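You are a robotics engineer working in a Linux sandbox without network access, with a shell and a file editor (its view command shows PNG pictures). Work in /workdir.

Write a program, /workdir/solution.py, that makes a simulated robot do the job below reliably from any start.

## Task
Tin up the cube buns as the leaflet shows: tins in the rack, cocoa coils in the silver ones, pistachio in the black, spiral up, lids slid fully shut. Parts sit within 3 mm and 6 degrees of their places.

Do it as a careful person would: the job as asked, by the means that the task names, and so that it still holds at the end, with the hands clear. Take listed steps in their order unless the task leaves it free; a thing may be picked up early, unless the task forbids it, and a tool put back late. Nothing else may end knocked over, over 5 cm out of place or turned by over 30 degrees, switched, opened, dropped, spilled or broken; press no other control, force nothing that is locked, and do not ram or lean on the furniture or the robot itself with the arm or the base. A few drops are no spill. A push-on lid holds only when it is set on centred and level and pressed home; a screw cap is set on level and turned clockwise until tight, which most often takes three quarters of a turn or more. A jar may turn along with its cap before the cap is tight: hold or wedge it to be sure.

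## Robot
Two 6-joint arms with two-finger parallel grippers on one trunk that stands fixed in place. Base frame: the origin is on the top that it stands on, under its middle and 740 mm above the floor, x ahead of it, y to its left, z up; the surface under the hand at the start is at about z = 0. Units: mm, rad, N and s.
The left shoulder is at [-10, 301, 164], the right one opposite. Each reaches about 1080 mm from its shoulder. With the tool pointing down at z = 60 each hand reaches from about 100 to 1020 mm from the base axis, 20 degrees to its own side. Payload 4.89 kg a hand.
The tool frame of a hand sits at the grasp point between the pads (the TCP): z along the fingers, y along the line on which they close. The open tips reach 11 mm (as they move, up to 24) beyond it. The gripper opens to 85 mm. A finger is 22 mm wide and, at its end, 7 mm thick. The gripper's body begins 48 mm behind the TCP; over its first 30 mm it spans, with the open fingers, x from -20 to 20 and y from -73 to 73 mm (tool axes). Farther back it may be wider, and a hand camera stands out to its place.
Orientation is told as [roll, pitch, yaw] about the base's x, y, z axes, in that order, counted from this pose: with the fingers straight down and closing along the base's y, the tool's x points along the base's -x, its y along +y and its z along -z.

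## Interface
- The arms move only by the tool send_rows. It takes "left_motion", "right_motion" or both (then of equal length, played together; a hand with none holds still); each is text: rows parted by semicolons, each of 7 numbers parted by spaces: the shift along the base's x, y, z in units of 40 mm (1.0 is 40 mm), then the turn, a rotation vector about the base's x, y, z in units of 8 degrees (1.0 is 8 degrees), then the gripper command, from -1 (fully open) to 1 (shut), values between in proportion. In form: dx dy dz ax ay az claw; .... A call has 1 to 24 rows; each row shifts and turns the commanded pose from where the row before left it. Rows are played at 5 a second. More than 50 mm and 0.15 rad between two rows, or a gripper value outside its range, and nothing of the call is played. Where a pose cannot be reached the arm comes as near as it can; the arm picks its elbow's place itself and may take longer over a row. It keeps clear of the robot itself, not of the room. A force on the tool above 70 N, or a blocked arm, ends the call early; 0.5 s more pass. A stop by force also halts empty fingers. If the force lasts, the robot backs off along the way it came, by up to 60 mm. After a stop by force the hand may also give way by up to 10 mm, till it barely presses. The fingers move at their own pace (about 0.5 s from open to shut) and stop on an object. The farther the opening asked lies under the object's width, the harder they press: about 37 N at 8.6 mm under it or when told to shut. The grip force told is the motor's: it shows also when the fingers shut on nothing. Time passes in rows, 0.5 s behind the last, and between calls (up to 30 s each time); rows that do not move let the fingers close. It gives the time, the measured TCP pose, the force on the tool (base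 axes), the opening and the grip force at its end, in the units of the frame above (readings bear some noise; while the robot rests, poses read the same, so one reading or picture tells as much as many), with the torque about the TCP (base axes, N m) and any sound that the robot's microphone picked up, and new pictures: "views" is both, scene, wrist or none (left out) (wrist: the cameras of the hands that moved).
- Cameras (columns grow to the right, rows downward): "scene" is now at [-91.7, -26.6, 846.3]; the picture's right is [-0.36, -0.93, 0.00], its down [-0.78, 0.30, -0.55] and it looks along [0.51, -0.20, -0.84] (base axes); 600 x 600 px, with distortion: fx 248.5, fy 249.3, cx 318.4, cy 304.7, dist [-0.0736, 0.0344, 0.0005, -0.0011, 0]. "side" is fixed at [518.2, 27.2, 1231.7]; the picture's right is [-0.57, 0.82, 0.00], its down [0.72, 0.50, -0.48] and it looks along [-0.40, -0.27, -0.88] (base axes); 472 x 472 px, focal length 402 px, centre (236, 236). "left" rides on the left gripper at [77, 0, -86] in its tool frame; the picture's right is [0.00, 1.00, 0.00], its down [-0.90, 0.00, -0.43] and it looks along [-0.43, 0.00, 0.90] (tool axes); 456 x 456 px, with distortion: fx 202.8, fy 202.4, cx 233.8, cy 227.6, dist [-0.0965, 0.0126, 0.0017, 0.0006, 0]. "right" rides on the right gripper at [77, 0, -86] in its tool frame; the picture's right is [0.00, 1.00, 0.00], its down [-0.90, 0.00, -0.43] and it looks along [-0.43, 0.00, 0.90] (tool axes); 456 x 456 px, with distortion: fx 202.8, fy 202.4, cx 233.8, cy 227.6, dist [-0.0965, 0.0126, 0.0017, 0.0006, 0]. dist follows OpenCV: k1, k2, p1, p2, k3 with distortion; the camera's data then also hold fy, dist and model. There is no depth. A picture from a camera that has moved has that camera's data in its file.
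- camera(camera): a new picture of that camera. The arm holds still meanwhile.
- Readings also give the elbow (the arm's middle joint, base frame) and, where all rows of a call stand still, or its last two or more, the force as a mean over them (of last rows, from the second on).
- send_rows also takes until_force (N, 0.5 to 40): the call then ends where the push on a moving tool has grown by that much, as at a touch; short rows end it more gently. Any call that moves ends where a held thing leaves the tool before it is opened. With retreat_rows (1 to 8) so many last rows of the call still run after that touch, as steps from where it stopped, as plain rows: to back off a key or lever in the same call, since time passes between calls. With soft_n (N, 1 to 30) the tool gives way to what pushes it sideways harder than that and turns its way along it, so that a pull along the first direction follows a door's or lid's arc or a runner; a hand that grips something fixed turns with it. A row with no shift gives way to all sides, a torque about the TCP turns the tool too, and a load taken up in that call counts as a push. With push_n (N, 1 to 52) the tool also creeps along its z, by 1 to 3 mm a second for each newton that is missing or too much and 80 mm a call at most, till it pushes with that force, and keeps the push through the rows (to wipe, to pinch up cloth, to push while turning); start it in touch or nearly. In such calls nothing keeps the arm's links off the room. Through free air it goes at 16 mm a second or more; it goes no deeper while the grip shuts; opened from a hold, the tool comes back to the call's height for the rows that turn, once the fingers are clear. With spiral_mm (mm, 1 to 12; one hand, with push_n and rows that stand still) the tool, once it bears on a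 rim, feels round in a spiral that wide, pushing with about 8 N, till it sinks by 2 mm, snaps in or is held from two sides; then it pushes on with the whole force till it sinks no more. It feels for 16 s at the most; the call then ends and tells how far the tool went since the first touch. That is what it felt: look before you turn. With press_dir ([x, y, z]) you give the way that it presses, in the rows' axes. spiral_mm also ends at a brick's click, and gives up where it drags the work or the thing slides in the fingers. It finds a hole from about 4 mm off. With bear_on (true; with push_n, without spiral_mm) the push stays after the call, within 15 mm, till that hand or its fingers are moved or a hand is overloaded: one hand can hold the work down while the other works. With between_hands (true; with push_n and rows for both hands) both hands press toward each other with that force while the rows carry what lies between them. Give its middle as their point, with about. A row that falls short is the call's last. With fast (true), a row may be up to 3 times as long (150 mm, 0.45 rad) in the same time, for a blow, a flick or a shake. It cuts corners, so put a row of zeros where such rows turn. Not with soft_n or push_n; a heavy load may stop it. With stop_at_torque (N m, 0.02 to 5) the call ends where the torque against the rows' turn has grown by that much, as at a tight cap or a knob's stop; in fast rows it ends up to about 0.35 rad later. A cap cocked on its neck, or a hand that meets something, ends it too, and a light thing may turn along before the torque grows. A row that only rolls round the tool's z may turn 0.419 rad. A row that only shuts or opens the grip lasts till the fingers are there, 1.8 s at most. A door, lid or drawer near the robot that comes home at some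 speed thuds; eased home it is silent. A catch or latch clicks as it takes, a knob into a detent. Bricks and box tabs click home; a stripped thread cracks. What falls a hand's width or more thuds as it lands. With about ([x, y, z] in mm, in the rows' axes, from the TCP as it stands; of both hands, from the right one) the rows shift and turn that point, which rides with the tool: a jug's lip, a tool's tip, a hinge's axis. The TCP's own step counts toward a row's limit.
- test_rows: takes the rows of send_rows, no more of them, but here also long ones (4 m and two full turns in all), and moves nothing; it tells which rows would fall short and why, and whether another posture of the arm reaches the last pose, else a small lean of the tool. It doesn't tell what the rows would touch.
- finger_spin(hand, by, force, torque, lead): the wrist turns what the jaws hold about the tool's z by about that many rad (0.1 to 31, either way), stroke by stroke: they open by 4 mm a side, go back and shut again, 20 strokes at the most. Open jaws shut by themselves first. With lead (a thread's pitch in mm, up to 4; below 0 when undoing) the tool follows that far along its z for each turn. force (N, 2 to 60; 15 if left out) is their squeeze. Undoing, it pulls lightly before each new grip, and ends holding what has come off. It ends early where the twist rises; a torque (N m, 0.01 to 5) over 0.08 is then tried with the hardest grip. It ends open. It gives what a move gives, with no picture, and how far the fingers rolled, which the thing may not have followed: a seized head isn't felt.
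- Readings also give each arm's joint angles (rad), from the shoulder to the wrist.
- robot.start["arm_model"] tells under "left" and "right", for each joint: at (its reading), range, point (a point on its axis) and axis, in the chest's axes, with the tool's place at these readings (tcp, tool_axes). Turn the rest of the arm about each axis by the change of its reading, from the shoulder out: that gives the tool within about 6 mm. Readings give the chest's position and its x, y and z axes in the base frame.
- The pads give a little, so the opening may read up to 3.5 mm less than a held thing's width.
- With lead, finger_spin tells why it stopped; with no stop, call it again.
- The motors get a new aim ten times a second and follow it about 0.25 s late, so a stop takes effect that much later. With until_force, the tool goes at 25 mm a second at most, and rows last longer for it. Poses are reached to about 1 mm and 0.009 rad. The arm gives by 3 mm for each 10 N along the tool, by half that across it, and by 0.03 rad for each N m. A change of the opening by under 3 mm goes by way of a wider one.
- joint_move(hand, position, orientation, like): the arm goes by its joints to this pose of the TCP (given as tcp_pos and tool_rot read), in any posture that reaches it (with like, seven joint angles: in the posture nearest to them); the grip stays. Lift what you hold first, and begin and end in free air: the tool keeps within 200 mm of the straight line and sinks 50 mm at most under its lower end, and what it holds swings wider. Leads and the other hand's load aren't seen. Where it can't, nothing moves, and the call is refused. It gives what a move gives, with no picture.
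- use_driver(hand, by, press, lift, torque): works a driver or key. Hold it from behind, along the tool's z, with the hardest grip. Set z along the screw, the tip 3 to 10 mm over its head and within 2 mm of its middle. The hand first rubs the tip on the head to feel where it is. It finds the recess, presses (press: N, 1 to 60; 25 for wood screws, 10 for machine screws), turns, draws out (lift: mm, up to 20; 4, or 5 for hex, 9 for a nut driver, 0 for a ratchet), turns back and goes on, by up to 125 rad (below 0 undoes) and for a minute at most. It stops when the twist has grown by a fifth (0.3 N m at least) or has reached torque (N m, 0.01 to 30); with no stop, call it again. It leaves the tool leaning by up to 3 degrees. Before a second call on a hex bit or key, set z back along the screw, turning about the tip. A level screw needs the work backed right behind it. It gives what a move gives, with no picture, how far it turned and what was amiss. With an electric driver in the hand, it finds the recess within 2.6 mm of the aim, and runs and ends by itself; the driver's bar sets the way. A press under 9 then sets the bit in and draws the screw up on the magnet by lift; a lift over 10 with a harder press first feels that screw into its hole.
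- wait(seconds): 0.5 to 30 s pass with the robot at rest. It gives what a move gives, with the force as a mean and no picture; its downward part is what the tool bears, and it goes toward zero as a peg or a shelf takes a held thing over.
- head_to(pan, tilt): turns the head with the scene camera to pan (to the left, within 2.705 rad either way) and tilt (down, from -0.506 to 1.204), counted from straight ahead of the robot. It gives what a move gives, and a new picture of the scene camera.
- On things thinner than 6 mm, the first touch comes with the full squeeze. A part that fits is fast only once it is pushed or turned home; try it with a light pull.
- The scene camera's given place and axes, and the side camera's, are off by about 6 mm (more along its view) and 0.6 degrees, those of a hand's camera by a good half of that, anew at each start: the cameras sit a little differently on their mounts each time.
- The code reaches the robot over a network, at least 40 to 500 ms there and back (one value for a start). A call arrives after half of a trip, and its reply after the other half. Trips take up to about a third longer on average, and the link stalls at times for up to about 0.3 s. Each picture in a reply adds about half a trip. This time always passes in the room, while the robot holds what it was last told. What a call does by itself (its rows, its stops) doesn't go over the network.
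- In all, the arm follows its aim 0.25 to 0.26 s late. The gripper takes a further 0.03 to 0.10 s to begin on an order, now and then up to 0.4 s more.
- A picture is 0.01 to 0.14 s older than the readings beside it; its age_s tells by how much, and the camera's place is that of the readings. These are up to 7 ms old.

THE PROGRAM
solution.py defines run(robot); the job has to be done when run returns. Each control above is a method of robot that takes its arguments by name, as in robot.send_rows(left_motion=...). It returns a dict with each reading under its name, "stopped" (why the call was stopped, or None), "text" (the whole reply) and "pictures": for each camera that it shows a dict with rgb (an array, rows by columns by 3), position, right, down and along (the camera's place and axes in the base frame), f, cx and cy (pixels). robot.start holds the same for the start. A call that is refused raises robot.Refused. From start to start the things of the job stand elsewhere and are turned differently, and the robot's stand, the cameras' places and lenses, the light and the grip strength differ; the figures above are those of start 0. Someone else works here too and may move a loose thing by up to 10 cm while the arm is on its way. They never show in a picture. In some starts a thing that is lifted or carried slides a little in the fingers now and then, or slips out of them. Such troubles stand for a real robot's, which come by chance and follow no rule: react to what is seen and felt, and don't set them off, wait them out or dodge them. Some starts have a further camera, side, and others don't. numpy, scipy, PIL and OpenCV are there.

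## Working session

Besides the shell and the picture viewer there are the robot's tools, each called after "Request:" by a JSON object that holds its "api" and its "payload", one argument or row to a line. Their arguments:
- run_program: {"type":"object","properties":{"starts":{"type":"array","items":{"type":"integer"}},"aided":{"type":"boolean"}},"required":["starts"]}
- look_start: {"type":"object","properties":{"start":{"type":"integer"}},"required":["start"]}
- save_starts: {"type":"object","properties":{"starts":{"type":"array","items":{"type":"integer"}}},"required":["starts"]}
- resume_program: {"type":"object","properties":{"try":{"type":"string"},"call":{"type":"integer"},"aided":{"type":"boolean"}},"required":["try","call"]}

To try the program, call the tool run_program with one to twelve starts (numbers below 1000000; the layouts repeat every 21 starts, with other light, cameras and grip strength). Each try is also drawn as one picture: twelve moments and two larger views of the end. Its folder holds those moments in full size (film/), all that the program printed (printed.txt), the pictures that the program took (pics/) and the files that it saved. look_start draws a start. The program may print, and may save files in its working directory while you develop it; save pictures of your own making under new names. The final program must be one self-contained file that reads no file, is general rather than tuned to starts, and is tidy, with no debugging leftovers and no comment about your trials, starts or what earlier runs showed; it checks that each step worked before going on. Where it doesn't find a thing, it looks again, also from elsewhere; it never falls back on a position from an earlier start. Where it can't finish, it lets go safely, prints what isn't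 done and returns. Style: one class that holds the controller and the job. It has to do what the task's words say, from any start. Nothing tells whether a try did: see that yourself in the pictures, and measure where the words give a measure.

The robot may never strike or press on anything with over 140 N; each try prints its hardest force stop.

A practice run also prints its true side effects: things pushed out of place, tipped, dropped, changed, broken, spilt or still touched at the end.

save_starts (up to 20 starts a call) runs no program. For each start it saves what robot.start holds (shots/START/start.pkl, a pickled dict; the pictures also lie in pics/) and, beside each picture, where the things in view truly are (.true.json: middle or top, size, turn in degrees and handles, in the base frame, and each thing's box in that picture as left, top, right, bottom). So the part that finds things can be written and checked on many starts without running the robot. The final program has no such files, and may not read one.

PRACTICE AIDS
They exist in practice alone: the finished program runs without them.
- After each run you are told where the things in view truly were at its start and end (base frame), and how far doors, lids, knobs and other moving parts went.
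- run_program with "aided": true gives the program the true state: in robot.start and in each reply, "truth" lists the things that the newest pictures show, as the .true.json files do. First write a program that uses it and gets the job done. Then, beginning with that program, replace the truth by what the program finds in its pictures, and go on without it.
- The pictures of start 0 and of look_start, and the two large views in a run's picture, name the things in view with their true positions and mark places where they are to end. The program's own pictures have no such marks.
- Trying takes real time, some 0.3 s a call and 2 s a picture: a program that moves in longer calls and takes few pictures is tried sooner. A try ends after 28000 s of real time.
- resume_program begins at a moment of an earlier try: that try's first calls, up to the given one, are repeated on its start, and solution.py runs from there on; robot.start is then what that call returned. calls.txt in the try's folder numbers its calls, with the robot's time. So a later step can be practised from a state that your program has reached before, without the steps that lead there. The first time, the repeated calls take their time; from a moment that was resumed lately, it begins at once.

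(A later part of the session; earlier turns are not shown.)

```bash
cd /workdir && sed -n 1,520p buns.py
```

```text
"""Tin up the cube buns: four tins into the rack, a dough coil into each, and a lid slid onto each.

All things are found by fitting edge models to the pictures of the hand cameras, which are
calibrated on the rack first. Poses are 4 x 4 matrices in the base frame, in mm; angles are in degrees.
"""
from contextlib import suppress
from itertools import product
from types import SimpleNamespace as Record

import cv2
import numpy as np
from scipy.ndimage import maximum_filter, maximum_filter1d, uniform_filter1d
from scipy.spatial.transform import Rotation


def at(x=0.0, y=0.0, z=0.0, yaw=0.0):
    c, s = np.cos(np.radians(yaw)), np.sin(np.radians(yaw))
    return np.array([[c, -s, 0, x], [s, c, 0, y], [0, 0, 1, z], [0, 0, 0, 1.0]])


def turned(x=0.0, y=0.0, z=0.0):
    pose = np.eye(4)
    pose[:3, :3] = cv2.Rodrigues(np.radians([x, y, z]).astype(float))[0]
    return pose


def at_height(pose, z):
    return at(z=z - pose[2, 3]) @ pose


def apply(pose, points):
    return np.asarray(points) @ pose[:3, :3].T + pose[:3, 3]


def inverse(pose):
    return np.linalg.inv(pose)


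def size(vectors):
    return np.linalg.norm(vectors, axis=-1)


def wrap(angle, period=360.0):
    return (angle + period / 2) % period - period / 2


def split(pose):
    """Lean (a level rotation vector) and yaw of a pose."""
    x, y, z = pose[:3, 2]
    towards = np.arctan2(y, x)
    lean = np.degrees(np.arctan2(np.hypot(x, y), z)) * np.array([-np.sin(towards), np.cos(towards), 0])
    flat = turned(*-lean) @ pose
    return lean, np.degrees(np.arctan2(flat[1, 0], flat[0, 0]))


def tilt(pose):
    return np.degrees(np.arccos(np.clip(pose[2, 2], -1, 1)))


def change(start, end):
    """Shift and rotation vector from one pose to another."""
    return end[:3, 3] - start[:3, 3], Rotation.from_matrix(end[:3, :3] @ start[:3, :3].T).as_rotvec(degrees=True)


def about(point, turn):
    return at(*point) @ turn @ at(*-np.asarray(point))


def corners(*boxes):
    return np.array([corner for box in boxes for corner in product(*zip(*box))], float)


def ring(z, *quadrant, x=0.0, y=0.0):
    """Closed level outline, mirrored from the corners of one quadrant."""
    half = list(quadrant) + [(-a, b) for a, b in quadrant[::-1]]
    return [(x + a, y + b, z) for a, b in half + [(-a, -b) for a, b in half] + half[:1]]


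def pieces(step, *lines):
    """Middles and half lengths of the short pieces that make up some polylines."""
    found = []
    for line in map(np.array, lines):
        for a, b in zip(line, line[1:]):
            count = int(round(size(b - a) / step))
            found += [(a + (b - a) * (k + 0.5) / count, (b - a) / count / 2) for k in range(count)]
    return np.array(found).transpose(1, 0, 2)


def walls(inner, outer, low, high, x=0.0, y=0.0):
    sides = ((inner, outer), (-outer, -inner))
    return ([((x + a, y - outer, low), (x + b, y + outer, high)) for a, b in sides]
            + [((x - outer, y + a, low), (x + outer, y + b, high)) for a, b in sides])


# The robot
HANDS = ("left", "right")
SIDE = {"left": 1, "right": -1}
DOWN = np.diag([-1.0, 1.0, -1.0, 1.0])
UP = np.array([0, 0, 1.0])
OPEN = 85.0
LOST = "the held thing left the tool"
WRIST, WRIST_LINK, WRIST_OFFSET, WRIST_RADIUS = 242.0, 100.0, 133.0, 62.0
SHOULDER = [((-58, -58, 0), (58, 58, 230)), ((0, -60, 104), (205, 60, 226))]
SURVEY = ((270, 720, 30), (450, 600, 0), (450, 380, 0), (450, 130, 0),
          (430, -120, 0), (330, -330, 0), (210, -130, 0), (210, 110, 0))
RACK_VIEWS = ((-90, 40, 90), (90, 40, 90), (60, 9, 0), (-60, 9, 180), (0, -10, 40), (0, -10, 140))
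ABOVE_ALL, NEAR_BASE = 310.0, 180.0

# The things. Sort 0 is silver or cocoa, sort 1 is black or pistachio; the slots take them in turn.
KINDS = ("tin", "coil", "lid")
SLOTS = [at(x, 9, 3) for x in (-132, -44, 44, 132)]
RIM, FLOOR, LID_FOOT, LID_START, LID_SHUT = 56.0, 4.0, 51.0, -49.0, 1.0
POCKET_PLAY, POURING, LEAFLET_DEPTH = 1.2, 125.0, 195.0
COIL_RADIUS, COIL_HEIGHT, COIL_SHOULDER, SPIRAL_PITCH, SPIRAL_HEIGHT = 21.2, 27.1, 4.2, 9.3, 26.4
MIDDLE = {"tin": (0, 0, 28), "coil": (0, 0, 13.5), "lid": (0, -4, 4), "rack": (0, 0, 12), "leaflet": (0, 0, 0)}
TIN_MOUTH = [ring(56.1, (32, 20.3), (27, 27.7)), ring(56.1, (25.5, 23.5), (23.5, 25.5)), ring(5, (24.4, 24.4))]
EDGES = {
    "tin": pieces(9, *TIN_MOUTH, ring(1.5, (27.9, 25.5), (25.5, 27.9))),
    "tumbled tin": pieces(9, *TIN_MOUTH, ring(1, (27.4, 25), (25, 27.4)),
                          *([(x, y, 3), (x, y, 51)] for x, y in product((-27.6, 27.6), repeat=2))),
    "lid": pieces(8, ring(6.8, (34.9, 29), y=-2.5),
                  [(-34.9, 26.5, 6.8), (-34.9, 31.8, 9.2), (34.9, 31.8, 9.2), (34.9, 26.5, 6.8)],
                  *([(x, -31.5, 0), (x, 23, 0)] for x in (-34.8, 34.8)), [(-16, -28.5, 7.6), (16, -28.5, 7.6)],
                  *([(-16, y, 7), (-16, y, 24.7), (16, y, 24.7), (16, y, 7)] for y in (-31.2, -28.7))),
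    "rack": pieces(14, ring(3.3, (179.5, 46.5)), *(ring(z, (a, b), (b, a), x=slot[0, 3], y=slot[1, 3]) for slot in SLOTS
                                                   for z, a, b in ((28.3, 31.1, 27), (3.3, 29.15, 26)))),
    "leaflet": pieces(25, ring(0, (210, 148.5), y=148.5)),
}
OPAQUE = {
    "tin": walls(25.8, 27.8, 1, 56)
    + [((-27, -27, 1), (27, 27, 4)), ((26, -22, 54), (32, 22, 56)), ((-32, -22, 54), (-26, 22, 56))],
    "coil": [((-19, -10, 0), (19, 10, 26)), ((-10, -19, 0), (10, 19, 26)), ((-15, -15, 0), (15, 15, 26))],
    "lid": [((-35, -31.5, 5), (35, 27, 6.8)), ((-16, -31.5, 5), (16, -28.5, 25)),
            ((33, -31.5, 0), (35, 23, 6)), ((-35, -31.5, 0), (-33, 23, 6))],
    "rack": [box for slot in SLOTS for box in walls(29.2, 31.1, 3, 28, *slot[:2, 3])],
}
BULK = {
    "tin": [((-32, -28, 0), (32, 28, 56))],
    "coil": [((-21, -9, 0), (21, 9, 27)), ((-9, -21, 0), (9, 21, 27)), ((-16, -16, 0), (16, 16, 27))],
    "lid": [((-35, -31.5, 0), (35, 31.5, 9)), ((-16, -31.5, 0), (16, -28.5, 25))],
    "rack": [((-180, -47, 0), (180, 47, 3))] + [apply(slot, ((-32, -32, -3), (32, 32, 26))) for slot in SLOTS],
    "leaflet": [((-210, 0, -150), (210, 297, 0))],
    "wall": [((0, -2000, 0), (500, 2000, 2000))],
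    "pole": [((-50, -48, 0), (48, 48, 55)), ((-110, -27, 92), (73, 27, 112)), ((-60, -25, 0), (15, 25, 500))],
    "base": [((-72, -45, 0), (72, 45, 60)), ((-45, -72, 0), (45, 72, 60)), ((-56, -56, 0), (56, 56, 230))],
}
# The ways in which a thing can lie, the usual one first, each with the turns about the vertical to try.
RESTS = {
    "tin": [(at(), np.arange(0, 180, 7.5)), (turned(x=180), np.arange(0, 180, 7.5)),
            (turned(x=90), np.arange(0, 360, 7.5)), (turned(y=86), np.arange(0, 360, 7.5))],
    "coil": [(at(), [0]), (turned(x=90), np.arange(0, 180, 12))],
    "lid": [(at(), np.arange(0, 360, 7.5)), (turned(x=194), np.arange(0, 360, 7.5)), (turned(x=90), np.arange(0, 360, 7.5))],
    "rack": [(at(), np.arange(-120, -60, 1.5))],
    "leaflet": [(turned(x=63.1), np.arange(-110, -70, 1.0))],
}
# A lid, or a tin that has tumbled, looks much the same after these turns.
LOOK_ALIKES = {
    "tin": [about(MIDDLE["tin"], turned(*face) @ at(yaw=yaw))
            for face in ((0, 0), (180, 0), (90, 0), (-90, 0), (0, 90), (0, -90)) for yaw in (0, 90)],
    "lid": [at(), at(y=-4, yaw=180)],
}
# The ways in which a part can lean on something else.
LEANS = {kind: [(turned(*angle * np.array(axis)), np.arange(0, 360, 7.5)) for angle in angles for axis in axes]
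         for kind, angles, axes in (("tin", (35, 60, 120, 150), ((1, 0), (0, 1))), ("coil", (25, 50), ((1, 0),)),
                                    ("lid", (25, 45, 65), ((1, 0), (-1, 0), (0, 1), (0, -1))))}
# The ways to pinch a part that has tumbled: a frame on whose y the fingers close, how far past it they go, the width and a cost.
PINCHES = {
    "tin": [(at(z=28), 7, 56, 0), (at(z=28, yaw=90), 7, 60, 30), (at(z=28), -10, 56, 60), (at(z=28, yaw=90), -10, 60, 90)],
    "coil": [(at(z=13.5, yaw=yaw), 7, 42, 0) for yaw in range(0, 180, 15)]
    + [(at(z=13.5) @ turned(x=90), depth, 27, cost) for depth, cost in ((4, 60), (-8, 90))],
    "lid": [(at(0, -4, 4, 90), 7, 70, 0), (at(0, -20, 4, 90), 7, 70, 40), (at(0, 12, 4, 90), 7, 70, 40),
            (at(0, -4, 4), 7, 63, 120), (at(0, -30, 20), 7, 3, 30), (at(0, 24, 7) @ turned(x=90), 7, 4, 30)],
}

# Fitting: the spread allowed along and about three axes, and the score of a believable fit.
FIXED = (0, 0, 0, 0, 0, 0)
SLIDING = (20, 20, 0, 0, 0, 20)
SHIFTING = (20, 20, 20, 0, 0, 0)
LEVEL = (20, 20, 20, 0, 0, 20)
FREE = (20, 20, 10, 10, 10, 20)
SLIPPING = (6, 1, 6, 0, 0, 0)
SWINGING = (6, 1, 6, 0, 8, 0.5)
MOUNT_PLAY = (3, 3, 6, 0.4, 0.4, 0.4)
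GOOD = 0.62
CELL = 2.5


def edges(kind, pose, eye):
    """Edge pieces, in its own frame, of a thing seen from a point."""
    if kind != "coil":
        return EDGES["tumbled tin" if kind == "tin" and tilt(pose) > 30 else kind]
    eye = apply(inverse(pose), eye)
    spread = np.arccos(min(1, COIL_RADIUS / (size(eye[:2]) + 1e-6)))
    angle = np.arctan2(eye[1], eye[0]) + np.r_[spread, -spread, (np.arange(24) + 0.5) * np.pi / 12]
    flanks, out = np.split(np.stack([np.cos(angle), np.sin(angle), 0 * angle], 1), [2])
    found = [(flank * COIL_RADIUS + UP * z, UP * 3.2) for flank in flanks for z in (7, 13.5, 20) if spread > 0.9]
    for sign, z in ((-1, COIL_SHOULDER), (1, COIL_HEIGHT - COIL_SHOULDER)):
        rise = -np.arctan((out @ eye - COIL_RADIUS) / (eye[2] - z + 1e-6))[:, None]
        middle = out * (COIL_RADIUS - COIL_SHOULDER * (1 - np.cos(rise))) + UP * (z + COIL_SHOULDER * np.sin(rise))
        keep = sign * rise[:, 0] > 0
        found += zip(middle[keep], 2.7 * np.cross(UP, out)[keep])
    return np.array(found).transpose(1, 0, 2)


def grounded(kind, pose):
    """The pose, raised or lowered till the thing touches the table."""
    return pose if kind == "leaflet" else at(z=-apply(pose, corners(*BULK[kind]))[:, 2].min()) @ pose


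def centre(thing):
    return apply(thing.pose, MIDDLE[thing.kind])


def tip_reach(gap):
    return np.interp(gap, [0, 15, 34, 43, 56, 70, 85], [24, 24.6, 23.1, 22.3, 19.9, 16, 10.9])


def finger_boxes(gap):
    """What hides the view of a hand's camera, in the tool frame."""
    tip = tip_reach(gap)
    return [((-22, -75, -75), (22, 75, -54))] + [
        np.sort([(-wide, side * (gap / 2 + inner), tip - far), (wide, side * (gap / 2 + outer), tip - near)], axis=0)
        for side in (-1, 1)
        for near, far, wide, inner, outer in ((-1, 38, 11.5, 0.5, 9), (20, 55, 13, 6, 19), (48, 75, 19, 4, 34))]


def hand_points(gap):
    """Points on the outside of the fingers, the gripper and its camera, in the tool frame."""
    tip = tip_reach(gap)
    fingers = [(x * wide, y * (gap / 2 + thick), tip - back) for x in (-1, 0, 1) for y in (-1, 1)
               for back, wide, thick in ((0, 11, 0), (0, 11, 8), (18, 11, 10), (34, 11, 17), (46, 18, 31), (70, 20, 33))]
    body = [(x, y, z) for x, y, _ in ring(0, (42, 17), (17, 42))[1:] for z in (-75, -130, -190)]
    return np.r_[fingers, body, corners(((60, -25, -115), (100, 25, -72)))]


class Baker:
    """Moves the arms, finds the things and does the job. A step that fails raises RuntimeError."""

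    def __init__(self, robot):
        self.robot = robot
        self.read = robot.start
        chest = np.array(robot.start["chest position"][:2])
        self.base = {hand: chest + robot.start["arm_model"][hand]["point"][0][:2] for hand in HANDS}
        self.aim = {hand: self.tool(hand) for hand in HANDS}
        self.gap = {hand: OPEN for hand in HANDS}
        self.parked = {hand: False for hand in HANDS}
        self.rig = {hand: inverse(self.frame(robot.start["pictures"][hand])) @ self.tool(hand) for hand in HANDS}
        self.mount = {hand: at() for hand in HANDS}
        self.sharpness = {hand: 0.55 for hand in HANDS}
        self.hand = HANDS[0]
        self.wall = Record(kind="wall", pose=at(x=650), slot=None)
        self.things = [self.wall, Record(kind="pole", pose=at(), slot=None)]
        self.things += [Record(kind="base", pose=at(*self.base[hand]), slot=None) for hand in HANDS]
        self.rack = None
        self.rack_score = 0.45
        self.rack_lost = False
        self.askew = set()
        self.searches = dict.fromkeys(KINDS, 0)
        self.spots = []
        self.scenery = np.zeros((0, 2))
        self.spoiled = []
        self.illusions = []
        self.safe_x = 400.0

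    # ---------------------------------------------------------------- Moving

    def tool(self, hand):
        pose = at(*self.read[hand + "_tcp_pos"])
        pose[:3, :3] = Rotation.from_euler("xyz", self.read[hand + "_tool_rot"]).as_matrix()
        return pose @ DOWN

    def width(self):
        return self.read[self.hand + "_gripper_width"]

    def bearing(self, hand, pose):
        """Direction of the arm and distance of its wrist from its base."""
        x, y = apply(pose, (0, 0, -WRIST))[:2] - self.base[hand]
        radius = np.hypot(x, y)
        return np.degrees(np.arctan2(y, x) + SIDE[hand] * np.arcsin(min(1, WRIST_OFFSET / radius))), radius

    def roll(self, hand, pose):
        return wrap(split(pose @ DOWN)[1] - self.bearing(hand, pose)[0])

    def posed(self, place, lean=(0, 0, 0), roll=0.0):
        pose = at(*place) @ turned(*lean)
        return pose @ at(yaw=self.bearing(self.hand, pose @ DOWN)[0] + roll) @ DOWN

    def rows(self, path, step, turn):
        rows, claw = [], 1 - 2 * self.gap[self.hand] / OPEN
        for start, end in zip([self.aim[self.hand]] + path, path):
            shift, spin = change(start, end)
            count = int(max(1, np.ceil(size(shift) / step), np.ceil(size(spin) / turn)))
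            rows += [" ".join(f"{value:.5f}" for value in (*shift / count / 40, *spin / count / 8, claw))] * count
        return rows

    def follow(self, *path, gap=None, step=48.0, rest=0, **guard):
        """Move the working hand through the poses; returns why the move ended early, if it did."""
        hand, path = self.hand, list(path) or [self.aim[self.hand]]
        if gap is not None:
            self.gap[hand] = float(np.clip(gap, 0, OPEN))
        rows = self.rows(path + path[-1:] * rest, step, 8.3)
        self.parked[hand] = False
        for first in range(0, len(rows), 24):
            self.read = self.robot.send_rows(**{hand + "_motion": ";".join(rows[first:first + 24])}, **guard)
            why = self.read["stopped"] or next((key for key in self.read if "out of reach" in key), None)
            if why or "push_n" in guard:
                self.aim[hand] = self.tool(hand)
                if why and LOST in why:
                    raise RuntimeError(LOST)
                return why
        shift, spin = change(path[-1], self.tool(hand))
        trust = 1.0 if size(shift) > 12 else 0.25
        self.aim[hand] = at(*shift * trust) @ about(path[-1][:3, 3], turned(*spin * trust)) @ path[-1]
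        return "the hand fell short" if size(shift) > 12 else None

    def go(self, *path, **how):
        why = self.follow(*path, **how)
        if why:
            raise RuntimeError(why)

    def shift(self, x=0.0, y=0.0, z=0.0, **how):
        return self.follow(at(x, y, z) @ self.aim[self.hand], **how)

    def settle(self, *path, within=0.8):
        """Bring the measured pose, not just the aim, to the end of a path; a touch ends it."""
        why = self.follow(*path, until_force=7)
        for _ in range(4):
            miss = change(self.tool(self.hand), path[-1])[0]
            if why or size(miss) < within:
                break
            why = self.shift(*0.7 * miss, until_force=7)
        return why

    def ascent(self, pose, height):
        """Poses from a pose up to a height: straight up, but outward where the arm would meet its own base."""
        rise, out = max(0, height - pose[2, 3]), pose[:2, 3] - self.base[self.hand]
        extra = min(NEAR_BASE - size(out), rise - 30)
        return [at(z=30) @ pose, at(*out / size(out) * extra, rise) @ pose] if extra > 0 else [at(z=rise) @ pose]

    def rise(self, height):
        """Lift the hand; where the robot's own body is in the way, it steps aside first."""
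        start = self.aim[self.hand]
        for distance, yaw in [(0, 0), *product((25, 60), range(0, 360, 45))]:
            aside = at(*distance * at(yaw=yaw)[:2, 0]) @ start
            path = self.ascent(aside, height)
            clear = not distance or self.room(apply(aside, hand_points(self.width()))).min() > 5
            if clear and self.possible([aside, at(z=(path[-1] - aside)[2, 3] / 3) @ aside] + path[-1:]):
                with suppress(RuntimeError):
                    if distance:
                        self.follow(aside, until_force=6)
                    self.follow(*path)
                return

    def track(self, start, end):
        """Way-points in the plane that bend round the arms' bases and the camera's pole."""
        along = np.linspace(0, size(end - start), int(size(end - start) / 10) + 2)
        points = np.linspace(start, end, len(along))
        for middle, radius in [(self.base[h], 300 if h == self.hand else 220) for h in HANDS] + [(np.zeros(2), 190)]:
            far = size(points - middle) + 1e-6
            wanted = np.minimum(radius, np.minimum(far[0] + along, far[-1] + along[-1] - along))
            points = middle + (points - middle) * (np.maximum(far, wanted) / far)[:, None]
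        return points

    def drawn_in(self, pose):
        """The pose, drawn back till hand and wrist can pass the leaflets."""
        front = max(pose[0, 3], apply(pose, (0, 0, -WRIST))[0] - 60)
        return pose if pose[2, 3] > ABOVE_ALL - 10 else at(x=min(0, self.safe_x - front)) @ pose

    def route(self, goal, height):
        """Poses up to the height, across in front of the leaflets and down to the goal; higher where a load tilts."""
        hand, start = self.hand, self.aim[self.hand]
        path, descent = self.ascent(start, height), self.ascent(goal, height)[::-1]
        shift, turn = change(path[-1], descent[0])
        if size(shift) > 130 or size(turn) > 20:
            a, b = self.drawn_in(path[-1]), self.drawn_in(descent[0])
            path.append(a)
            points = self.track(a[:2, 3], b[:2, 3])
            along = np.r_[0, np.cumsum(size(np.diff(points, axis=0)) + 1e-6)]
            leans, rolls = [split(pose @ DOWN)[0] for pose in (a, b)], [self.roll(hand, pose) for pose in (a, b)]
            swing = np.hypot(rolls[1] - rolls[0] + self.bearing(hand, b)[0] - self.bearing(hand, a)[0], size(leans[1] - leans[0]))
            for t in np.linspace(0, 1, int(max(along[-1] / 44, swing / 7.5)) + 2)[1:]:
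                place = [np.interp(t * along[-1], along, points[:, k]) for k in (0, 1)] + [a[2, 3] + t * (b[2, 3] - a[2, 3])]
                pose = self.posed(place, leans[0] + t * (leans[1] - leans[0]), rolls[0] + t * (rolls[1] - rolls[0]))
                dip = min(tilt(pose @ inverse(a)), tilt(pose @ inverse(b)), 45)
                path.append(at(z=dip) @ pose)
        path += descent + [goal]
        return [pose for pose, before in zip(path, [start] + path) if not np.allclose(pose, before, atol=1e-3)] or [goal]

    def travel(self, goal, height=0.0, **how):
        """Go to a pose in free air; where the arm cuts a bend short, go on from there."""
        for skipped in range(4):
            why = self.follow(*self.route(goal, height)[skipped:] or [goal], **how)
            if not why or self.read["stopped"] or size(self.read[self.hand + "_contact_force"]) > 10:
                break
        if why:
            raise RuntimeError(why)

    def possible(self, poses):
        """Whether the robot says that the working hand can get to all these poses."""
        with suppress(self.robot.Refused):
            reply = self.robot.test_rows(**{self.hand + "_motion": ";".join(self.rows(poses, 4000, 180))})
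            return "fall short" not in reply["text"]
        return False

    def reachable(self, goal, height=0.0):
        """Whether the working hand can get to a pose from the height over it, with some play to all sides."""
        *between, top = self.ascent(goal, height)
        path = self.route(top, height)
        path = [path[i] for i in np.unique(np.linspace(0, len(path) - 1, 11).round().astype(int))]
        middle = between[0] if between else at(z=(top - goal)[2, 3] / 2) @ goal
        return self.possible(path + [at(x, y, z) @ pose for pose, z in ((top, 4), (middle, 0), (goal, -4))
                                     for x, y in ((8, 0), (0, 8), (-8, 0), (0, -8))])

    def swung(self, angle):
        return self.posed((*self.base[self.hand] + 380 * at(yaw=SIDE[self.hand] * angle)[:2, 0], ABOVE_ALL + 20))

    def use(self, hand):
        """Swing the other arm round to the back and this one to the front."""
        self.hand = other = HANDS[hand == "left"]
        if not self.parked[other]:
            x, y = self.aim[other][:2, 3] - self.base[other]
            angle = np.clip(np.degrees(np.arctan2(SIDE[other] * y, x)), -40, 146)
            self.travel(self.swung(angle), 110, gap=OPEN)
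            self.go(*map(self.swung, np.linspace(angle, 146, int((146 - angle) / 7) + 2)[1:]))
            self.parked[other] = True
        self.hand = hand
        if self.parked[hand]:
            self.go(*map(self.swung, np.linspace(146, 0, 22)[1:]))

    # ---------------------------------------------------------------- Seeing

    def frame(self, picture):
        frame = at(*picture["position"])
        frame[:3, :3] = Rotation.from_matrix(np.transpose([picture[axis] for axis in ("right", "down", "along")])).as_matrix()
        return frame

    def look(self):
        """A view from the working hand's camera."""
        picture = self.robot.camera(camera=self.hand)["pictures"][self.hand]
        frame, image = self.frame(picture), cv2.GaussianBlur(np.ascontiguousarray(picture["rgb"]), (0, 0), 0.6)
        shoulder = at(*self.base[self.hand], yaw=self.bearing(self.hand, self.tool(self.hand))[0] - 90 * SIDE[self.hand])
        view = Record(hand=self.hand, frame=frame, tool=frame @ self.rig[self.hand], image=image,
                      fingers=finger_boxes(self.width()), shoulder=shoulder,
                      focal=np.array([picture["f"], picture["fy"]]), centre=np.array([picture["cx"], picture["cy"]]),
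                      dist=picture["dist"], table=np.median(image[:240:4, ::4], (0, 1)) + 4,
                      clear=np.pad(np.ones(np.subtract(image.shape[:2], 10), np.uint8), 5))
        for box in view.fingers:
            outline = self.pixels(view, apply(view.tool, corners(box))).round().astype(np.int32)
            cv2.fillConvexPoly(view.clear, cv2.convexHull(outline), 0)
        return view

    def camera(self, view):
        return view.frame @ self.mount[view.hand]

    def eye(self, view):
        return self.camera(view)[:3, 3]

    def pixels(self, view, points):
        local = apply(inverse(self.camera(view)).astype(points.dtype), points)
        x, y = (np.clip(local[..., k] / np.maximum(local[..., 2], 1), -3, 3) for k in (0, 1))
        k1, k2, p1, p2 = map(float, view.dist[:4])
        square = np.minimum(x * x + y * y, 3)
        scale = 1 + square * (k1 + square * k2) + 2 * (p1 * y + p2 * x)
        return np.stack([x * scale + p2 * square, y * scale + p1 * square], -1) * view.focal + view.centre

    def sample(self, picture, pixels):
        flat = pixels.reshape(-1, pixels.shape[-2], 2).astype(np.float32)
        return cv2.remap(picture, flat, None, cv2.INTER_LINEAR).reshape(pixels.shape[:-1] + picture.shape[2:])

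    def unhidden(self, eye, points, pose, boxes):
        """Which points can be seen from the eye past the boxes of a thing in this pose."""
        back, boxes = inverse(pose), np.reshape(boxes, (-1, 2, 3))
        start = apply(back, points)[:, None]
        ray = apply(back, eye) - start + 1e-9
        a, b = (boxes[:, 0] + 0.3 - start) / ray, (boxes[:, 1] - 0.3 - start) / ray
        return ~(np.maximum(np.minimum(a, b).max(-1), 0) < np.minimum(np.maximum(a, b).min(-1), 1)).any(1)

    def shows(self, view, points, thing):
        """Which of a thing's points a view shows."""
        pixels = self.pixels(view, points)
        keep = ((pixels > 5) & (pixels < np.subtract(view.image.shape[1::-1], 6))).all(1)
        near = [t for t in self.things if t is not thing and t.kind in OPAQUE
                and size((t.pose - thing.pose)[:2, 3]) < (220 if "rack" in (t.kind, thing.kind) else 110)]
        if thing.kind in OPAQUE and thing.kind != "coil":
            near.append(thing)
        for pose, boxes in [(view.tool, view.fingers), (view.shoulder, SHOULDER)] + [(t.pose, OPAQUE[t.kind]) for t in near]:
            if keep.any():
                keep[keep] = self.unhidden(self.eye(view), points[keep], pose, boxes)
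        return keep

    def visible(self, thing, view):
        """The edge pieces of a thing that a view shows, in the base frame."""
        middle, half = edges(thing.kind, thing.pose, self.eye(view))
        middle, half = apply(thing.pose, middle), half @ thing.pose[:3, :3].T
        keep = self.shows(view, middle, thing) & (size(self.pixels(view, middle + half) - self.pixels(view, middle - half)) > 1.5)
        return middle[keep], half[keep]

    def contrasts(self, view, middle, half, reach, by_hue):
        """Offsets and strengths of the picture's edges across some edge pieces, and the pixels that they move for each mm."""
        line = self.pixels(view, middle[:, None] + half[:, None] * np.linspace(-0.8, 0.8, 5)[:, None])
        across = (line[:, -1] - line[:, 0])[:, ::-1] * (1, -1)
        across /= size(across)[:, None]
        slope = np.einsum("nij,nj->ni", self.pixels(view, middle[:, None] + np.eye(3)) - line[:, 2:3], across)
        count = int(reach * size(slope).max() / 0.7) + 7
        steps = np.arange(-count, count + 1) * 0.7
        colour = self.sample(view.image, line[:, :, None] + across[:, None, None] * steps[:, None]).mean(1, dtype=np.float32)
        rise, around = np.gradient(colour, 0.7, axis=1), uniform_filter1d(colour, 7, axis=1) + 1
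        if by_hue:
            rise = 1.7 * rise - around * ((rise * around).sum(2) / size(around) ** 2)[..., None]
        rise = size(rise)
        floor = 0.05 * (size(around) + 30) + 0.25 * maximum_filter1d(rise, 9, axis=1)
        left, here, right = rise[:, :-2], rise[:, 1:-1], rise[:, 2:]
        strength = ((here > left) & (here >= right)) * here ** 2 / (here ** 2 + floor[:, 1:-1] ** 2)
        offset = steps[1:-1] + 0.35 * (right - left) / np.maximum(2 * here - left - right, 1e-6)
        best = np.argsort(-strength * np.exp(-(steps[1:-1] / steps[-1]) ** 2), axis=1)[:, :7]
        return np.take_along_axis(offset, best, 1), np.take_along_axis(strength, best, 1), slope

    def fit(self, group, views, play, reach=3.0, axes=at(), mount_play=FIXED):
        """Move a group of things as a whole till its edges lie on those in the views; returns how well they do.
```

```bash
cd /workdir && sed -n 520,980p buns.py
```

```text
        The edges may be off by the reach at first. With some play in the mounts, the cameras are calibrated too."""
        spread, total = np.array(play + mount_play * 2, float), np.zeros(18)
        for width in np.geomspace(reach, 1.0, 3):
            pivot = at(*centre(group[0]) - axes[:3, 3]) @ axes
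            rows = []
            for view in views:
                middle, half = np.concatenate([self.visible(thing, view) for thing in group], axis=1)
                if len(middle) > 3:
                    offset, strength, slope = self.contrasts(view, middle, half, 2 * width, group[0].kind == "coil")
                    effect = np.zeros((len(middle), 3, 6))
                    for column, frame, sign in ((0, pivot, 1), (1 + HANDS.index(view.hand), self.camera(view), -1)):
                        local = sign * slope @ frame[:3, :3]
                        effect[:, column] = np.c_[local, np.radians(np.cross(apply(inverse(frame), middle), local))]
                    rows.append((offset, strength, size(slope), effect.reshape(-1, 18) * spread,
                                 np.full(len(middle), self.sharpness[view.hand])))
            if not rows:
                return 0.0
            offset, strength, scale, effect, usual = map(np.concatenate, zip(*rows))
            step = np.zeros(18)
            for share in np.geomspace(0.7, 0.2, 8):
                blur = np.hypot(0.6, scale * width * share)
                match = strength * np.exp(-0.5 * ((offset - (effect @ step)[:, None]) / blur[:, None]) ** 2)
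                weight = match.sum(1) / (match.sum(1) + 0.2) / (2 * blur) ** 2
                target = (match * offset).sum(1) / (match.sum(1) + 1e-9)
                step = np.linalg.solve(effect.T * weight @ effect + np.eye(18), effect.T @ (weight * target) - total)
            total += step
            move, *mounts = (at(*twist[:3]) @ turned(*twist[3:]) for twist in (step * spread).reshape(3, 6))
            for thing in group:
                thing.pose = pivot @ move @ inverse(pivot) @ thing.pose
            for hand, mount in zip(HANDS, mounts):
                self.mount[hand] = self.mount[hand] @ mount
        return match.max(1).sum() / (usual.sum() + 3)

    def fit_best(self, part, guesses, views, play, doubt, **how):
        """Fit a part from each guess and keep the result that is best when the doubt about its pose is counted."""
        results = []
        for part.pose in guesses:
            results.append((self.fit([part], views, play, **how), part.pose))
        score, part.pose = max(results, key=lambda result: result[0] - doubt(result[1]))
        return score

    def spiral(self, pose, view, span=6):
        """How clearly a view shows a spiral on top of a coil in this pose, and how far off its middle is."""
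        x, y = np.mgrid[-16:16.1:0.5, -16:16.1:0.5]
        wave = (np.exp(1j * (2 * np.pi * np.hypot(x, y) / SPIRAL_PITCH + np.arctan2(y, x)))
                * (np.hypot(x, y) < 16)).astype(np.complex64)
        x, y = np.mgrid[-16 - span:16.1 + span:0.5, -16 - span:16.1 + span:0.5]
        pixels = self.pixels(view, apply(pose, np.dstack([x, y, 0 * x + SPIRAL_HEIGHT])))
        top = np.log(self.sample(view.image, pixels).sum(2, dtype=np.float32) + 20)
        top = np.clip(top - cv2.GaussianBlur(top, (0, 0), 7), -0.3, 0.3)
        real, imaginary, power = (cv2.matchTemplate(a, b.copy(), cv2.TM_CCORR)
                                  for a, b in ((top, wave.real), (top, wave.imag), (top * top + 0.001, abs(wave))))
        match = np.dstack([real, imaginary]) / np.sqrt(power * abs(wave).sum() / 2)[..., None]
        match = cv2.resize(match, None, fx=5, fy=5, interpolation=cv2.INTER_CUBIC) @ (1, 1j)
        peak = np.unravel_index(abs(match).argmax(), match.shape)
        eccentric = 0.45 * np.exp(1j * (np.angle(match[peak]) - 0.45))
        return abs(match[peak]), np.array(peak) / 10 - 0.2 - span - (eccentric.real, eccentric.imag)

    def spirals(self, coil, pose, views):
        """The spiral's clearness and offset in each view that faces the coil's top."""
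        top = apply(pose, [(0, 0, SPIRAL_HEIGHT)])
        return [self.spiral(pose, view) for view in views
                if (self.eye(view) - top[0]) @ pose[:3, 2] > 0.25 * size(self.eye(view) - top[0])
                and self.shows(view, top, coil)[0]]

    def orient(self, coil, views):
        """Turn a coil's pose so that its top is where the views show the spiral, or away from a plain end."""
        ends = [coil.pose, coil.pose @ about(MIDDLE["coil"], turned(x=180))]
        seen = [self.spirals(coil, pose, views) for pose in ends]
        end = int(np.argmax([max([clear for clear, _ in found], default=0.55) for found in seen]))
        coil.pose = ends[end]
        offsets = [offset for clear, offset in seen[end] if clear > 0.55]
        if offsets:
            x, y = np.degrees(np.mean(offsets, 0) / (SPIRAL_HEIGHT - MIDDLE["coil"][2]))
            coil.pose = coil.pose @ about(MIDDLE["coil"], turned(-y, x))

    def locate(self, part, views):
        """Fit a loose part freely; it is taken to be level, or on the table, where that fits about as well."""
        score = self.fit([part], views, FREE, 4)
        if part.kind == "coil":
            self.orient(part, views)
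        elif score > 0.6 * GOOD and (part.kind == "lid" or tilt(part.pose) > 30):
            first, margin = part.pose, 0.1 if part.kind == "lid" else 0.04
            self.fit_best(part, [first @ turn for turn in LOOK_ALIKES[part.kind]], views, FREE,
                          lambda pose: margin * (size(change(first, pose)[1]) > 45))
        level = about(centre(part), turned(*-split(part.pose)[0])) @ part.pose
        nearly_level = tilt(part.pose) < (7 if part.kind == "coil" else 10)
        options = [] if nearly_level and part.kind == "coil" else [(part.pose, SHIFTING, 0)]
        if nearly_level:
            options += [(level, LEVEL, 0.05)] + [(at_height(level, 0), SLIDING, 0.12)] * int(level[2, 3] < 4)
        results = []
        for part.pose, play, favour in options:
            results.append((self.fit([part], views, play, 2), favour, part.pose))
        score, _, part.pose = max(results, key=lambda result: result[0] + result[1])
        return score

    def believable(self, part):
        """The score that a part's fit has to reach; pistachio dough stands out little from wood."""
        return GOOD * (0.8 if (part.kind, part.sort) == ("coil", 1) else 1)

    def tint(self, part, views):
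        """The colour of a part's top against that of the table, as logarithms of red, green and blue."""
        spread, z = (4.0, RIM + 1) if part.kind == "tin" else (2.0, 20)
        points = apply(part.pose, [(x * spread, y * spread, z) for x, y in product(range(-5, 6), repeat=2)])
        colours = [np.log((self.sample(view.image, self.pixels(view, points)) + 4.0) / view.table)[self.shows(view, points, part)]
                   for view in views]
        return np.median(np.concatenate(colours + [np.zeros((1, 3))]), axis=0)

    def level_edges(self, views, z, low, shape):
        """Directions of the edges that the views agree on in a level plane, as doubled angles, and how well it was seen."""
        grid = np.dstack([*(np.indices(shape) * CELL + low[:, None, None]), np.full(shape, z)]).astype(np.float32)
        field, count = np.zeros(shape + (2,), np.float32), np.full(shape, 0.25, np.float32)
        for view in views:
            eye = self.eye(view)
            span = 1.45 * (eye[2] - z)
            box = tuple(slice(*np.clip((eye[k] - low[k] + (-span, span)) / CELL, 0, shape[k]).astype(int)) for k in (0, 1))
            if min(grid[box].shape[:2]) > 3:
                pixels = self.pixels(view, grid[box])
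                flat = self.sample(view.image, pixels).astype(np.float32)
                a, b = (cv2.Sobel(flat, -1, k, 1 - k, scale=0.125) for k in (0, 1))
                aa, bb, ab, light = (np.einsum("ijk,ijk->ij", *pair) for pair in ((a, a), (b, b), (a, b), (flat, flat)))
                weight = self.sample(view.clear, pixels) * np.clip(2.5 - 2.5 * size(grid[box][..., :2] - eye[:2]) / span, 0, 1)
                power = aa + bb + (0.06 * (np.sqrt(light) + 30)) ** 2
                field[box] += np.dstack([bb - aa, -2 * ab]) * (weight / power)[..., None]
                count[box] += weight
        return cv2.GaussianBlur(field / count[..., None], (0, 0), 0.7).transpose(2, 0, 1).copy(), count

    def candidates(self, kind, rests, views, low, high, count):
        """For each way to lie, the poses between two corners in which a thing's top edges fit the views best."""
        margin = 90 if kind in ("rack", "leaflet") else 25
        low, inner = np.array(low, float), (np.subtract(high, low) / CELL).astype(int)
        planes, found = {}, []
        for rest, yaws in rests:
            eye = (0.1, 0.1, 900)
            middle, half = edges(kind, rest, eye)
            middle, half = apply(rest, middle), half @ rest[:3, :3].T
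            keep = self.unhidden(eye, middle, rest, OPAQUE.get(kind, []) * (kind != "coil"))
            keep &= (abs(half[:, 2]) < 0.5 * size(half)) & (middle[:, 2] < 150)
            middle, half, levels = middle[keep], half[keep], (middle[keep, 2] / 4).round() * 4
            for z in set(levels) - set(planes):
                planes[z] = self.level_edges(views, z, low - margin * CELL, tuple(inner + 2 * margin))[0]
            best, turn = np.full(inner, -1, np.float32), np.zeros(inner)
            for yaw in yaws:
                score = np.zeros(inner, np.float32)
                cells = (apply(at(yaw=yaw), middle)[:, :2] / CELL).round().astype(int) + margin
                for (i, j), z, angle in zip(cells, levels, 2 * (np.arctan2(half[:, 1], half[:, 0]) + np.radians(yaw))):
                    for plane, share in zip(planes[z], (np.cos(angle), np.sin(angle))):
                        cv2.scaleAdd(plane[i:i + inner[0], j:j + inner[1]], share / len(middle), score, score)
                turn[score > best] = yaw
                best = np.maximum(best, score)
            peaks = sorted(map(tuple, np.argwhere((best == maximum_filter(best, 15)) & (best > 0.1))),
                           key=lambda peak: -best[peak])
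            poses = (at(*low + np.multiply(peak, CELL), yaw=turn[peak]) @ rest for peak in peaks[:40])
            found += [pose for pose in poses if kind not in KINDS or self.vacant(kind, pose)][:count]
        return found

    # ---------------------------------------------------------------- Knowing where things are

    def parts(self, kind):
        return [thing for thing in self.things if thing.kind == kind]

    def filling(self, kind, slot):
        return next((part for part in self.parts(kind) if part.slot == slot), None)

    def forget(self, part):
        self.things = [thing for thing in self.things if thing is not part]

    def room(self, points, skip=()):
        """Distances from the points to the nearest thing but those skipped; negative inside one."""
        boxes = [(t.pose, *box) for t in self.things if not any(t is s for s in skip) for box in BULK[t.kind]]
        poses, low, high = map(np.array, zip(*boxes))
        local = (np.asarray(points) - poses[:, None, :3, 3]) @ poses[:, :3, :3]
        out = np.maximum(low[:, None] - local, local - high[:, None])
        return (size(np.maximum(out, 0)) + np.minimum(out.max(2), 0)).min(0)

    def vacant(self, kind, pose):
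        """Whether a part could lie like this without being inside something known."""
        return self.room(apply(pose, 0.7 * corners(*BULK[kind]) + 0.3 * np.array(MIDDLE[kind]))).min() > 0 \
            and self.room([apply(pose, MIDDLE[kind])])[0] > 0

    def nearest(self, views, point, count=6):
        return sorted(views, key=lambda view: size((self.eye(view) - point)[:2]))[:count]

    def look_from(self, poses, height=0.0, count=None):
        """Views from those of the poses that the working hand can get to and that offer a new viewpoint."""
        views = []
        for pose in poses:
            eye = (pose @ inverse(self.rig[self.hand]))[:3, 3]
            wanted = len(views) != count and all(size(eye - self.eye(view)) > 25 for view in views)
            if wanted and np.isfinite(self.strain(self.hand, pose, OPEN, (), 12)) and self.reachable(pose, height):
                self.travel(pose, height, gap=OPEN)
                views.append(self.look())
        return views

    def look_round(self, point, height, offsets, count):
        """Views with a point at these offsets from the hand, which is turned as little as need be."""
        roll = self.roll(self.hand, self.aim[self.hand])
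        rolls = sorted((roll, 0, 60, -60, 130, -130), key=lambda other: abs(other - roll))
        turns = [self.aim[self.hand]] if tilt(self.aim[self.hand] @ DOWN) < 20 else []
        poses = []
        for turn, (x, y) in product(turns + [self.posed((*point[:2], height), roll=roll) for roll in rolls], offsets):
            ahead = at(*point[:2], height, split(turn @ DOWN)[1]) @ at(x, y)
            poses.append(at(*ahead[:3, 3] - turn[:3, 3]) @ turn)
        return self.look_from(poses, min(height, 140), count)

    def look_at_end(self, part):
        """A view of one end of a part that lies on its side."""
        axis = at(*centre(part)[:2], 120, np.degrees(np.arctan2(*part.pose[1::-1, 2])))
        poses = [axis @ at(yaw=yaw) @ at(x, y) @ DOWN for yaw, x, y in
                 ((0, -70, 0), (180, -70, 0), (90, 77, 135), (90, 77, -135), (270, 77, 135), (270, 77, -135))]
        return self.look_from(sorted(poses, key=lambda pose: size(change(self.aim[self.hand], pose)[1])), 120, 1)

    def survey(self, hand, shift=0.0):
        self.use(hand)
        return self.look_from([at(x - shift, SIDE[hand] * (y - shift), ABOVE_ALL, SIDE[hand] * yaw) @ DOWN
                               for x, y, yaw in SURVEY], ABOVE_ALL)

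    def find_leaflets(self, views):
        """Leaflets stand before the back wall, at this station and the next ones; low moves keep in front of them."""
        found = [Record(kind="leaflet", pose=pose, slot=None)
                 for pose in self.candidates("leaflet", RESTS["leaflet"], views, (380, -1100), (640, 1100), 20)]
        scores = [self.fit([leaflet], self.nearest(views, centre(leaflet), 8), SLIDING, 16) for leaflet in found]
        for score, leaflet in sorted(zip(scores, found), key=lambda pair: -pair[0]):
            if score > GOOD and all(size(centre(leaflet) - centre(other)) > 400 for other in self.parts("leaflet")):
                self.things.append(leaflet)
        if self.parts("leaflet"):
            self.safe_x = min(440, *(apply(t.pose, (x, 0, 0))[0] - 30 for t in self.parts("leaflet") for x in (-210, 210)))
            self.wall.pose = at(x=max(leaflet.pose[0, 3] for leaflet in self.parts("leaflet")) + LEAFLET_DEPTH)

    def assembly(self):
        return [self.rack] + [thing for thing in self.things if thing.slot is not None]

    def move_rack(self, pose):
        move = pose @ inverse(self.rack.pose)
        for thing in self.assembly():
            thing.pose = move @ thing.pose

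    def find_rack(self, views):
        """Search the views for the rack and what is in it; returns whether it was found."""
        results = []
        for pose in self.candidates("rack", RESTS["rack"], views, (40, -560), (450, 560), 4):
            if not self.rack:
                self.rack = Record(kind="rack", pose=pose, slot=None)
                self.things.append(self.rack)
            self.move_rack(pose)
            results.append((self.fit(self.assembly(), self.nearest(views, centre(self.rack)), SLIDING, 6), self.rack.pose))
        score, pose = max(results, key=lambda result: result[0], default=(0, None))
        if results:
            self.move_rack(pose)
        return score > 0.5

    def follow_rack(self, views, within=0.0):
        """Update the rack's place if it has shifted by more than so much; returns whether it is still about there."""
        if sum(len(self.visible(thing, view)[0]) for thing in self.assembly() for view in views) < 40:
            return True
        before = self.rack.pose
        score = self.fit(self.assembly(), views, (3, 3, 0, 0, 0, 1), 4)
        if score < self.rack_score or max(size(((self.rack.pose - before) @ slot)[:3, 3]) for slot in SLOTS) < within:
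            self.move_rack(before)
        self.rack_lost = score < self.rack_score
        return not self.rack_lost

    def look_at_rack(self, count=None):
        return self.look_from([self.rack.pose @ at(x, y, 140, yaw) @ DOWN for x, y, yaw in RACK_VIEWS], 140, count)

    def regain_rack(self):
        """Find the rack anew; if it had not moved after all, ask less of its looks from now on."""
        before = self.rack.pose
        if not self.find_rack(self.survey(self.hand)):
            self.move_rack(before)
        self.follow_rack(self.look_at_rack(3))
        if size(change(before, self.rack.pose)[0]) < 3:
            self.rack_score *= 0.8
        self.rack_lost = False

    def map_table(self, views):
        """Note the bare spots where a part can be put down, and where things lie that are not part of the job."""
        low = np.array([-80.0, -900.0])
        field, seen = self.level_edges(views, 0, low, (312, 720))
        lines = np.hypot(*field)
        clutter = cv2.dilate(cv2.blur(lines, (5, 5)) + (seen < 1), cv2.getStructuringElement(cv2.MORPH_ELLIPSE, (45, 45)))
        for cell in sorted(product(range(80, 196, 6), range(176, 548, 6)), key=lambda cell: clutter[cell]):
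            spot = low + np.multiply(cell, CELL)
            if clutter[cell] < 0.25 and all(size(spot - other) > 70 for other in self.spots):
                self.spots.append(spot)
        self.spots += [centre(part)[:2] for kind in KINDS for part in self.parts(kind) if abs(part.pose[2, 3]) < 1]
        busy = low + 4 * CELL * np.argwhere(cv2.blur(lines, (21, 21))[::4, ::4] > 0.18)
        self.scenery = busy[self.room(np.insert(busy, 2, 10, axis=1)) > 50]

    def illusory(self, part, views):
        """Whether a part fits by chance: sunk in the table, refuted before, faint amid clutter, or made of others' edges."""
        refuted = sum(size(centre(part) - point) < 20 for point in self.illusions) > 1
        witnesses = sum(len(self.visible(part, view)[0]) > 8 for view in views)
        if grounded(part.kind, part.pose)[2, 3] > part.pose[2, 3] + 6 or tilt(part.pose) > 30 and (refuted or witnesses < 2):
            return True
        in_clutter = part.kind != "coil" and (size(self.scenery - centre(part)[:2]) < 20).any()
        if in_clutter and part.score < (0.74 if tilt(part.pose) < 1 else 0.85):
            return True
        borrowed = []
        for view in views:
            mask = np.zeros_like(view.clear)
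            for thing in [thing for thing in self.things if thing.kind in OPAQUE] + [part]:
                middle, half = self.visible(thing, view)
                lines = self.pixels(view, np.stack([middle - half, middle, middle + half], 1))
                if thing is not part:
                    cv2.polylines(mask, list(lines.round().astype(np.int32)), False, 1, 4)
                elif len(lines):
                    borrowed += list(self.sample(mask, lines).min(1))
        return np.mean(borrowed or [1]) > 0.45

    def discover(self, kind, views, low, high, rests, guesses=()):
        """Add the missing parts of a kind that the views show between two corners or near some guessed poses."""
        found = []
        for pose in self.candidates(kind, rests, views, low, high, 9 - len(self.parts(kind))) + list(guesses):
            part = Record(kind=kind, pose=pose, slot=None, sort=None)
            near = self.nearest(views, centre(part))
            part.score = self.locate(part, near)
            part.evidence = (part.score - 0.5) * sum(len(self.visible(part, view)[0]) for view in near)
            red, green, blue = self.tint(part, near)
            part.light = (red + green + blue) / 3
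            if kind == "coil":
                part.sort = int(green > red)
            coloured = kind != "coil" or 0.12 < green - red and blue < green or -0.6 < green - red < -0.22
            if part.score > self.believable(part) and coloured and not self.illusory(part, near):
                found.append(part)
        found = [part for part in found
                 if not any(other.evidence > part.evidence and self.overlap(part, other) for other in found)]
        new, missing = [], [sort for sort in (0, 1) for _ in range(2 - sum(part.sort == sort for part in self.parts(kind)))]
        for part in sorted(found, key=lambda part: -part.score):
            others = self.parts(kind)
            if len(others) < 4 and not any(self.overlap(part, other) for other in others) \
                    and (part.sort is None or sum(other.sort == part.sort for other in others) < 2):
                self.things.append(part)
                new.append(part)
        if kind == "tin":
            for sort, tin in zip(missing, sorted(new, key=lambda tin: -tin.light)):
                tin.sort = sort if len(new) == len(missing) else int(tin.light < -1.1)

    def overlap(self, part, other):
        return size((centre(part) - centre(other)) * (1, 1, 0.5)) < 28

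    def rests(self, kind, *heights, ways=RESTS):
        return [(at(z=z) @ grounded(kind, about(MIDDLE[kind], turn)), yaws) for z in heights for turn, yaws in ways[kind]]

    def rack_guesses(self, kind, point):
        """Poses in which a tin or a lid that fell near a point may lie in or on its slot."""
        seats = [self.seat(kind, slot) for slot in self.open_slots(kind)]
        if kind == "tin":
            ways = [at(), at(z=25)] + [at(yaw=side + corner) @ at(x, 0, z) @ turned(y=lean) @ at(z=-28, yaw=spin + corner)
                                       for corner, x, z, lean in ((0, 0, 39, 35), (45, 8, 47, 50))
                                       for side, spin in product(range(0, 360, 90), (0, 90))]
        else:
            ways = [at(0, y, z) for y, z in product(range(0, 60, 6), (0, 5)) if kind == "lid"]
        return [seat @ way for seat in seats if size(seat[:2, 3] - point[:2]) < 110 for way in ways]

    def seek(self, kind, point, *guesses):
        """Look for a part that was lost sight of: nearby first, then on and in the rack, then all over the table."""
        def missing():
            return len(self.parts(kind)) + len(self.askew) * (kind == "coil") < 4

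        self.read = self.robot.wait(seconds=1)
        views = self.look_round(point, 180, ((0, 0), (120, 0), (50, 100), (50, -100)), 4)
        if not self.follow_rack(views, 1):
            self.regain_rack()
        guesses = [*guesses, *self.rack_guesses(kind, point)]
        self.discover(kind, views, point[:2] - 220, point[:2] + 220, self.rests(kind, 2), guesses)
        tins = sorted((tin for tin in self.parts("tin") if tin.slot is not None), key=lambda tin: size(centre(tin) - point))
        for tin in tins if kind == "coil" else ():
            if missing() and tin.slot not in self.askew and not self.filling("lid", tin.slot):
                self.bed(tin.slot)
        if missing():
            self.discover(kind, views, point[:2] - 150, point[:2] + 150, self.rests(kind, 12, 28, 42, 58))
        if missing():
            self.discover(kind, views, point[:2] - 150, point[:2] + 150, self.rests(kind, 2, ways=LEANS))
        for hand in (self.hand, HANDS[self.hand == "left"]):
            if missing():
                self.discover(kind, self.survey(hand, 50), (-30, -850), (680, 850), self.rests(kind, 2))

    def explore(self):
        """Find the rack, calibrate the cameras on it, and find everything else."""
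        far, close = [], []
        for hand in HANDS:
            far += self.survey(hand)
            self.find_leaflets(far)
            if not close and not self.find_rack(far):
                far += self.survey(hand, 50)
                if not self.find_rack(far):
                    raise RuntimeError("the rack was not found")
            close += self.look_at_rack()
            for reach in (7, 2):
                self.fit([self.rack], far + close, SLIDING, reach, mount_play=MOUNT_PLAY)
            self.sharpness[hand] *= np.clip(self.fit([self.rack], [v for v in far + close if v.hand == hand], FIXED, 1), 0.6, 1.3)
        for kind in KINDS:
            self.discover(kind, far, (-60, -850), (680, 850), self.rests(kind, 2 * (kind == "coil"))[:1])
        self.map_table(far)

    # ---------------------------------------------------------------- Planning

    def grips(self, part):
        """Ways to hold an upright part: the tool's pose on it, the openings round it and a cost."""
        if part.kind == "tin":
            holds = [(0, 32, (0, 180), 70, 56, 0), (0, 34, (90, 270), 76, 64, 70),
                     (-27, 36, (0, 180), 16, 2, 60), (27, 36, (0, 180), 16, 2, 60)]
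        elif part.kind == "coil":
            holds = [(0, 17, range(0, 360, 30), 58, 42, 0)]
        else:
            holds = [(-30, 9.5, (0, 180), 18, 3, 0), (0, 1.5, (90, 270), 80, 70, 50)]
        grips = []
        for (y, tips, yaws, wide, width, cost), lean in product(holds, (0, -15, 15, -30, 30, -45, 45, -60, 60)):
            sine, cosine, tip = np.sin(np.radians(lean)), np.cos(np.radians(lean)), tip_reach(width)
            extra = abs(lean) * (part.kind == "coil")
            z = tips - extra / 6 + tip * cosine + 11 * abs(sine)
            grips += [Record(pose=at(0, y, z, yaw) @ at(x=0.6 * tip * sine) @ DOWN @ turned(y=lean),
                             wide=wide, width=width, play=2.5, cost=cost + abs(lean) + extra + 60 * (abs(lean) > 45))
                      for yaw in yaws if width > 2 or abs(lean) < 40]
        return grips

    def strain(self, hand, pose, gap, skip, least=0.0):
        """Cost of a tool pose by reach, wrist roll and room; infinite where it won't do."""
        (bearing, radius), roll = self.bearing(hand, pose), abs(self.roll(hand, pose))
        if not 150 < radius < 905 or roll > 168:
            return np.inf
        across = at(yaw=bearing)[:3, 1]
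        link = np.cross(pose[:3, 2], across)
        wrist = apply(pose, (0, 0, -WRIST))
        joint = wrist - WRIST_LINK * link / size(link)
        points = np.r_[apply(pose, hand_points(gap)), [wrist, joint, joint + SIDE[hand] * WRIST_OFFSET * across]]
        bulge = np.r_[np.zeros(len(points) - 3), [WRIST_RADIUS] * 3]
        rooms = self.room(points, skip) - bulge
        room = rooms.min()
        if room < least or (points[:, 2] - 1.6 * bulge).min() < 1:
            return np.inf
        failures = sum(h == hand and size((old - pose)[:2, 3]) < 20 and abs(old - pose)[:3, :3].max() < 0.2
                       for h, old in self.spoiled)
        crowding = max(0, 260 - size(pose[:2, 3] - self.base[HANDS[hand == "left"]]))
        return (max(0, 290 - radius) / 3 + max(0, radius - 840) / 3 + max(0, roll - 110) / 4 + roll / 40 + crowding / 2
                + 4 * max(0, 8 - room) + 0.6 * max(0, 30 - room) + 2.5 * max(0, 30 - rooms[-3:].min()) + 40 * failures)

    def seat(self, kind, slot):
        """Pose in which a part arrives at a slot."""
        if kind == "tin":
            return self.rack.pose @ SLOTS[slot]
        return self.filling("tin", slot).pose @ (at(0, -0.4, RIM - 15) if kind == "coil" else at(0, LID_START, LID_FOOT))

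    def off_centre(self, slot):
        """How far aside and ahead of its pocket's middle a tin ends, once its lid has pushed it to the far wall."""
        aside = (inverse(self.seat("tin", slot)) @ self.filling("tin", slot).pose)[0, 3]
        return np.clip(aside, -POCKET_PLAY, POCKET_PLAY), POCKET_PLAY

    def plans(self, part, grips, goals, known):
        """Ways for either hand to carry a part to one of the goals: (pose, slot, turn in the slot, cost)."""
        plans = []
        for hand, grip in product(HANDS, grips):
            pick = part.pose @ grip.pose
            cost = grip.cost + self.strain(hand, pick, grip.wide, [part]) + 25 * (hand != self.hand)
            for goal, slot, spin, extra in goals if np.isfinite(cost) else ():
                place = goal @ at(yaw=spin) @ grip.pose
                key = hand, (place.round(1) + 0.0).tobytes()
                if key not in known:
                    skip = [part] + [thing for thing in self.things if slot is not None and thing.slot == slot]
```

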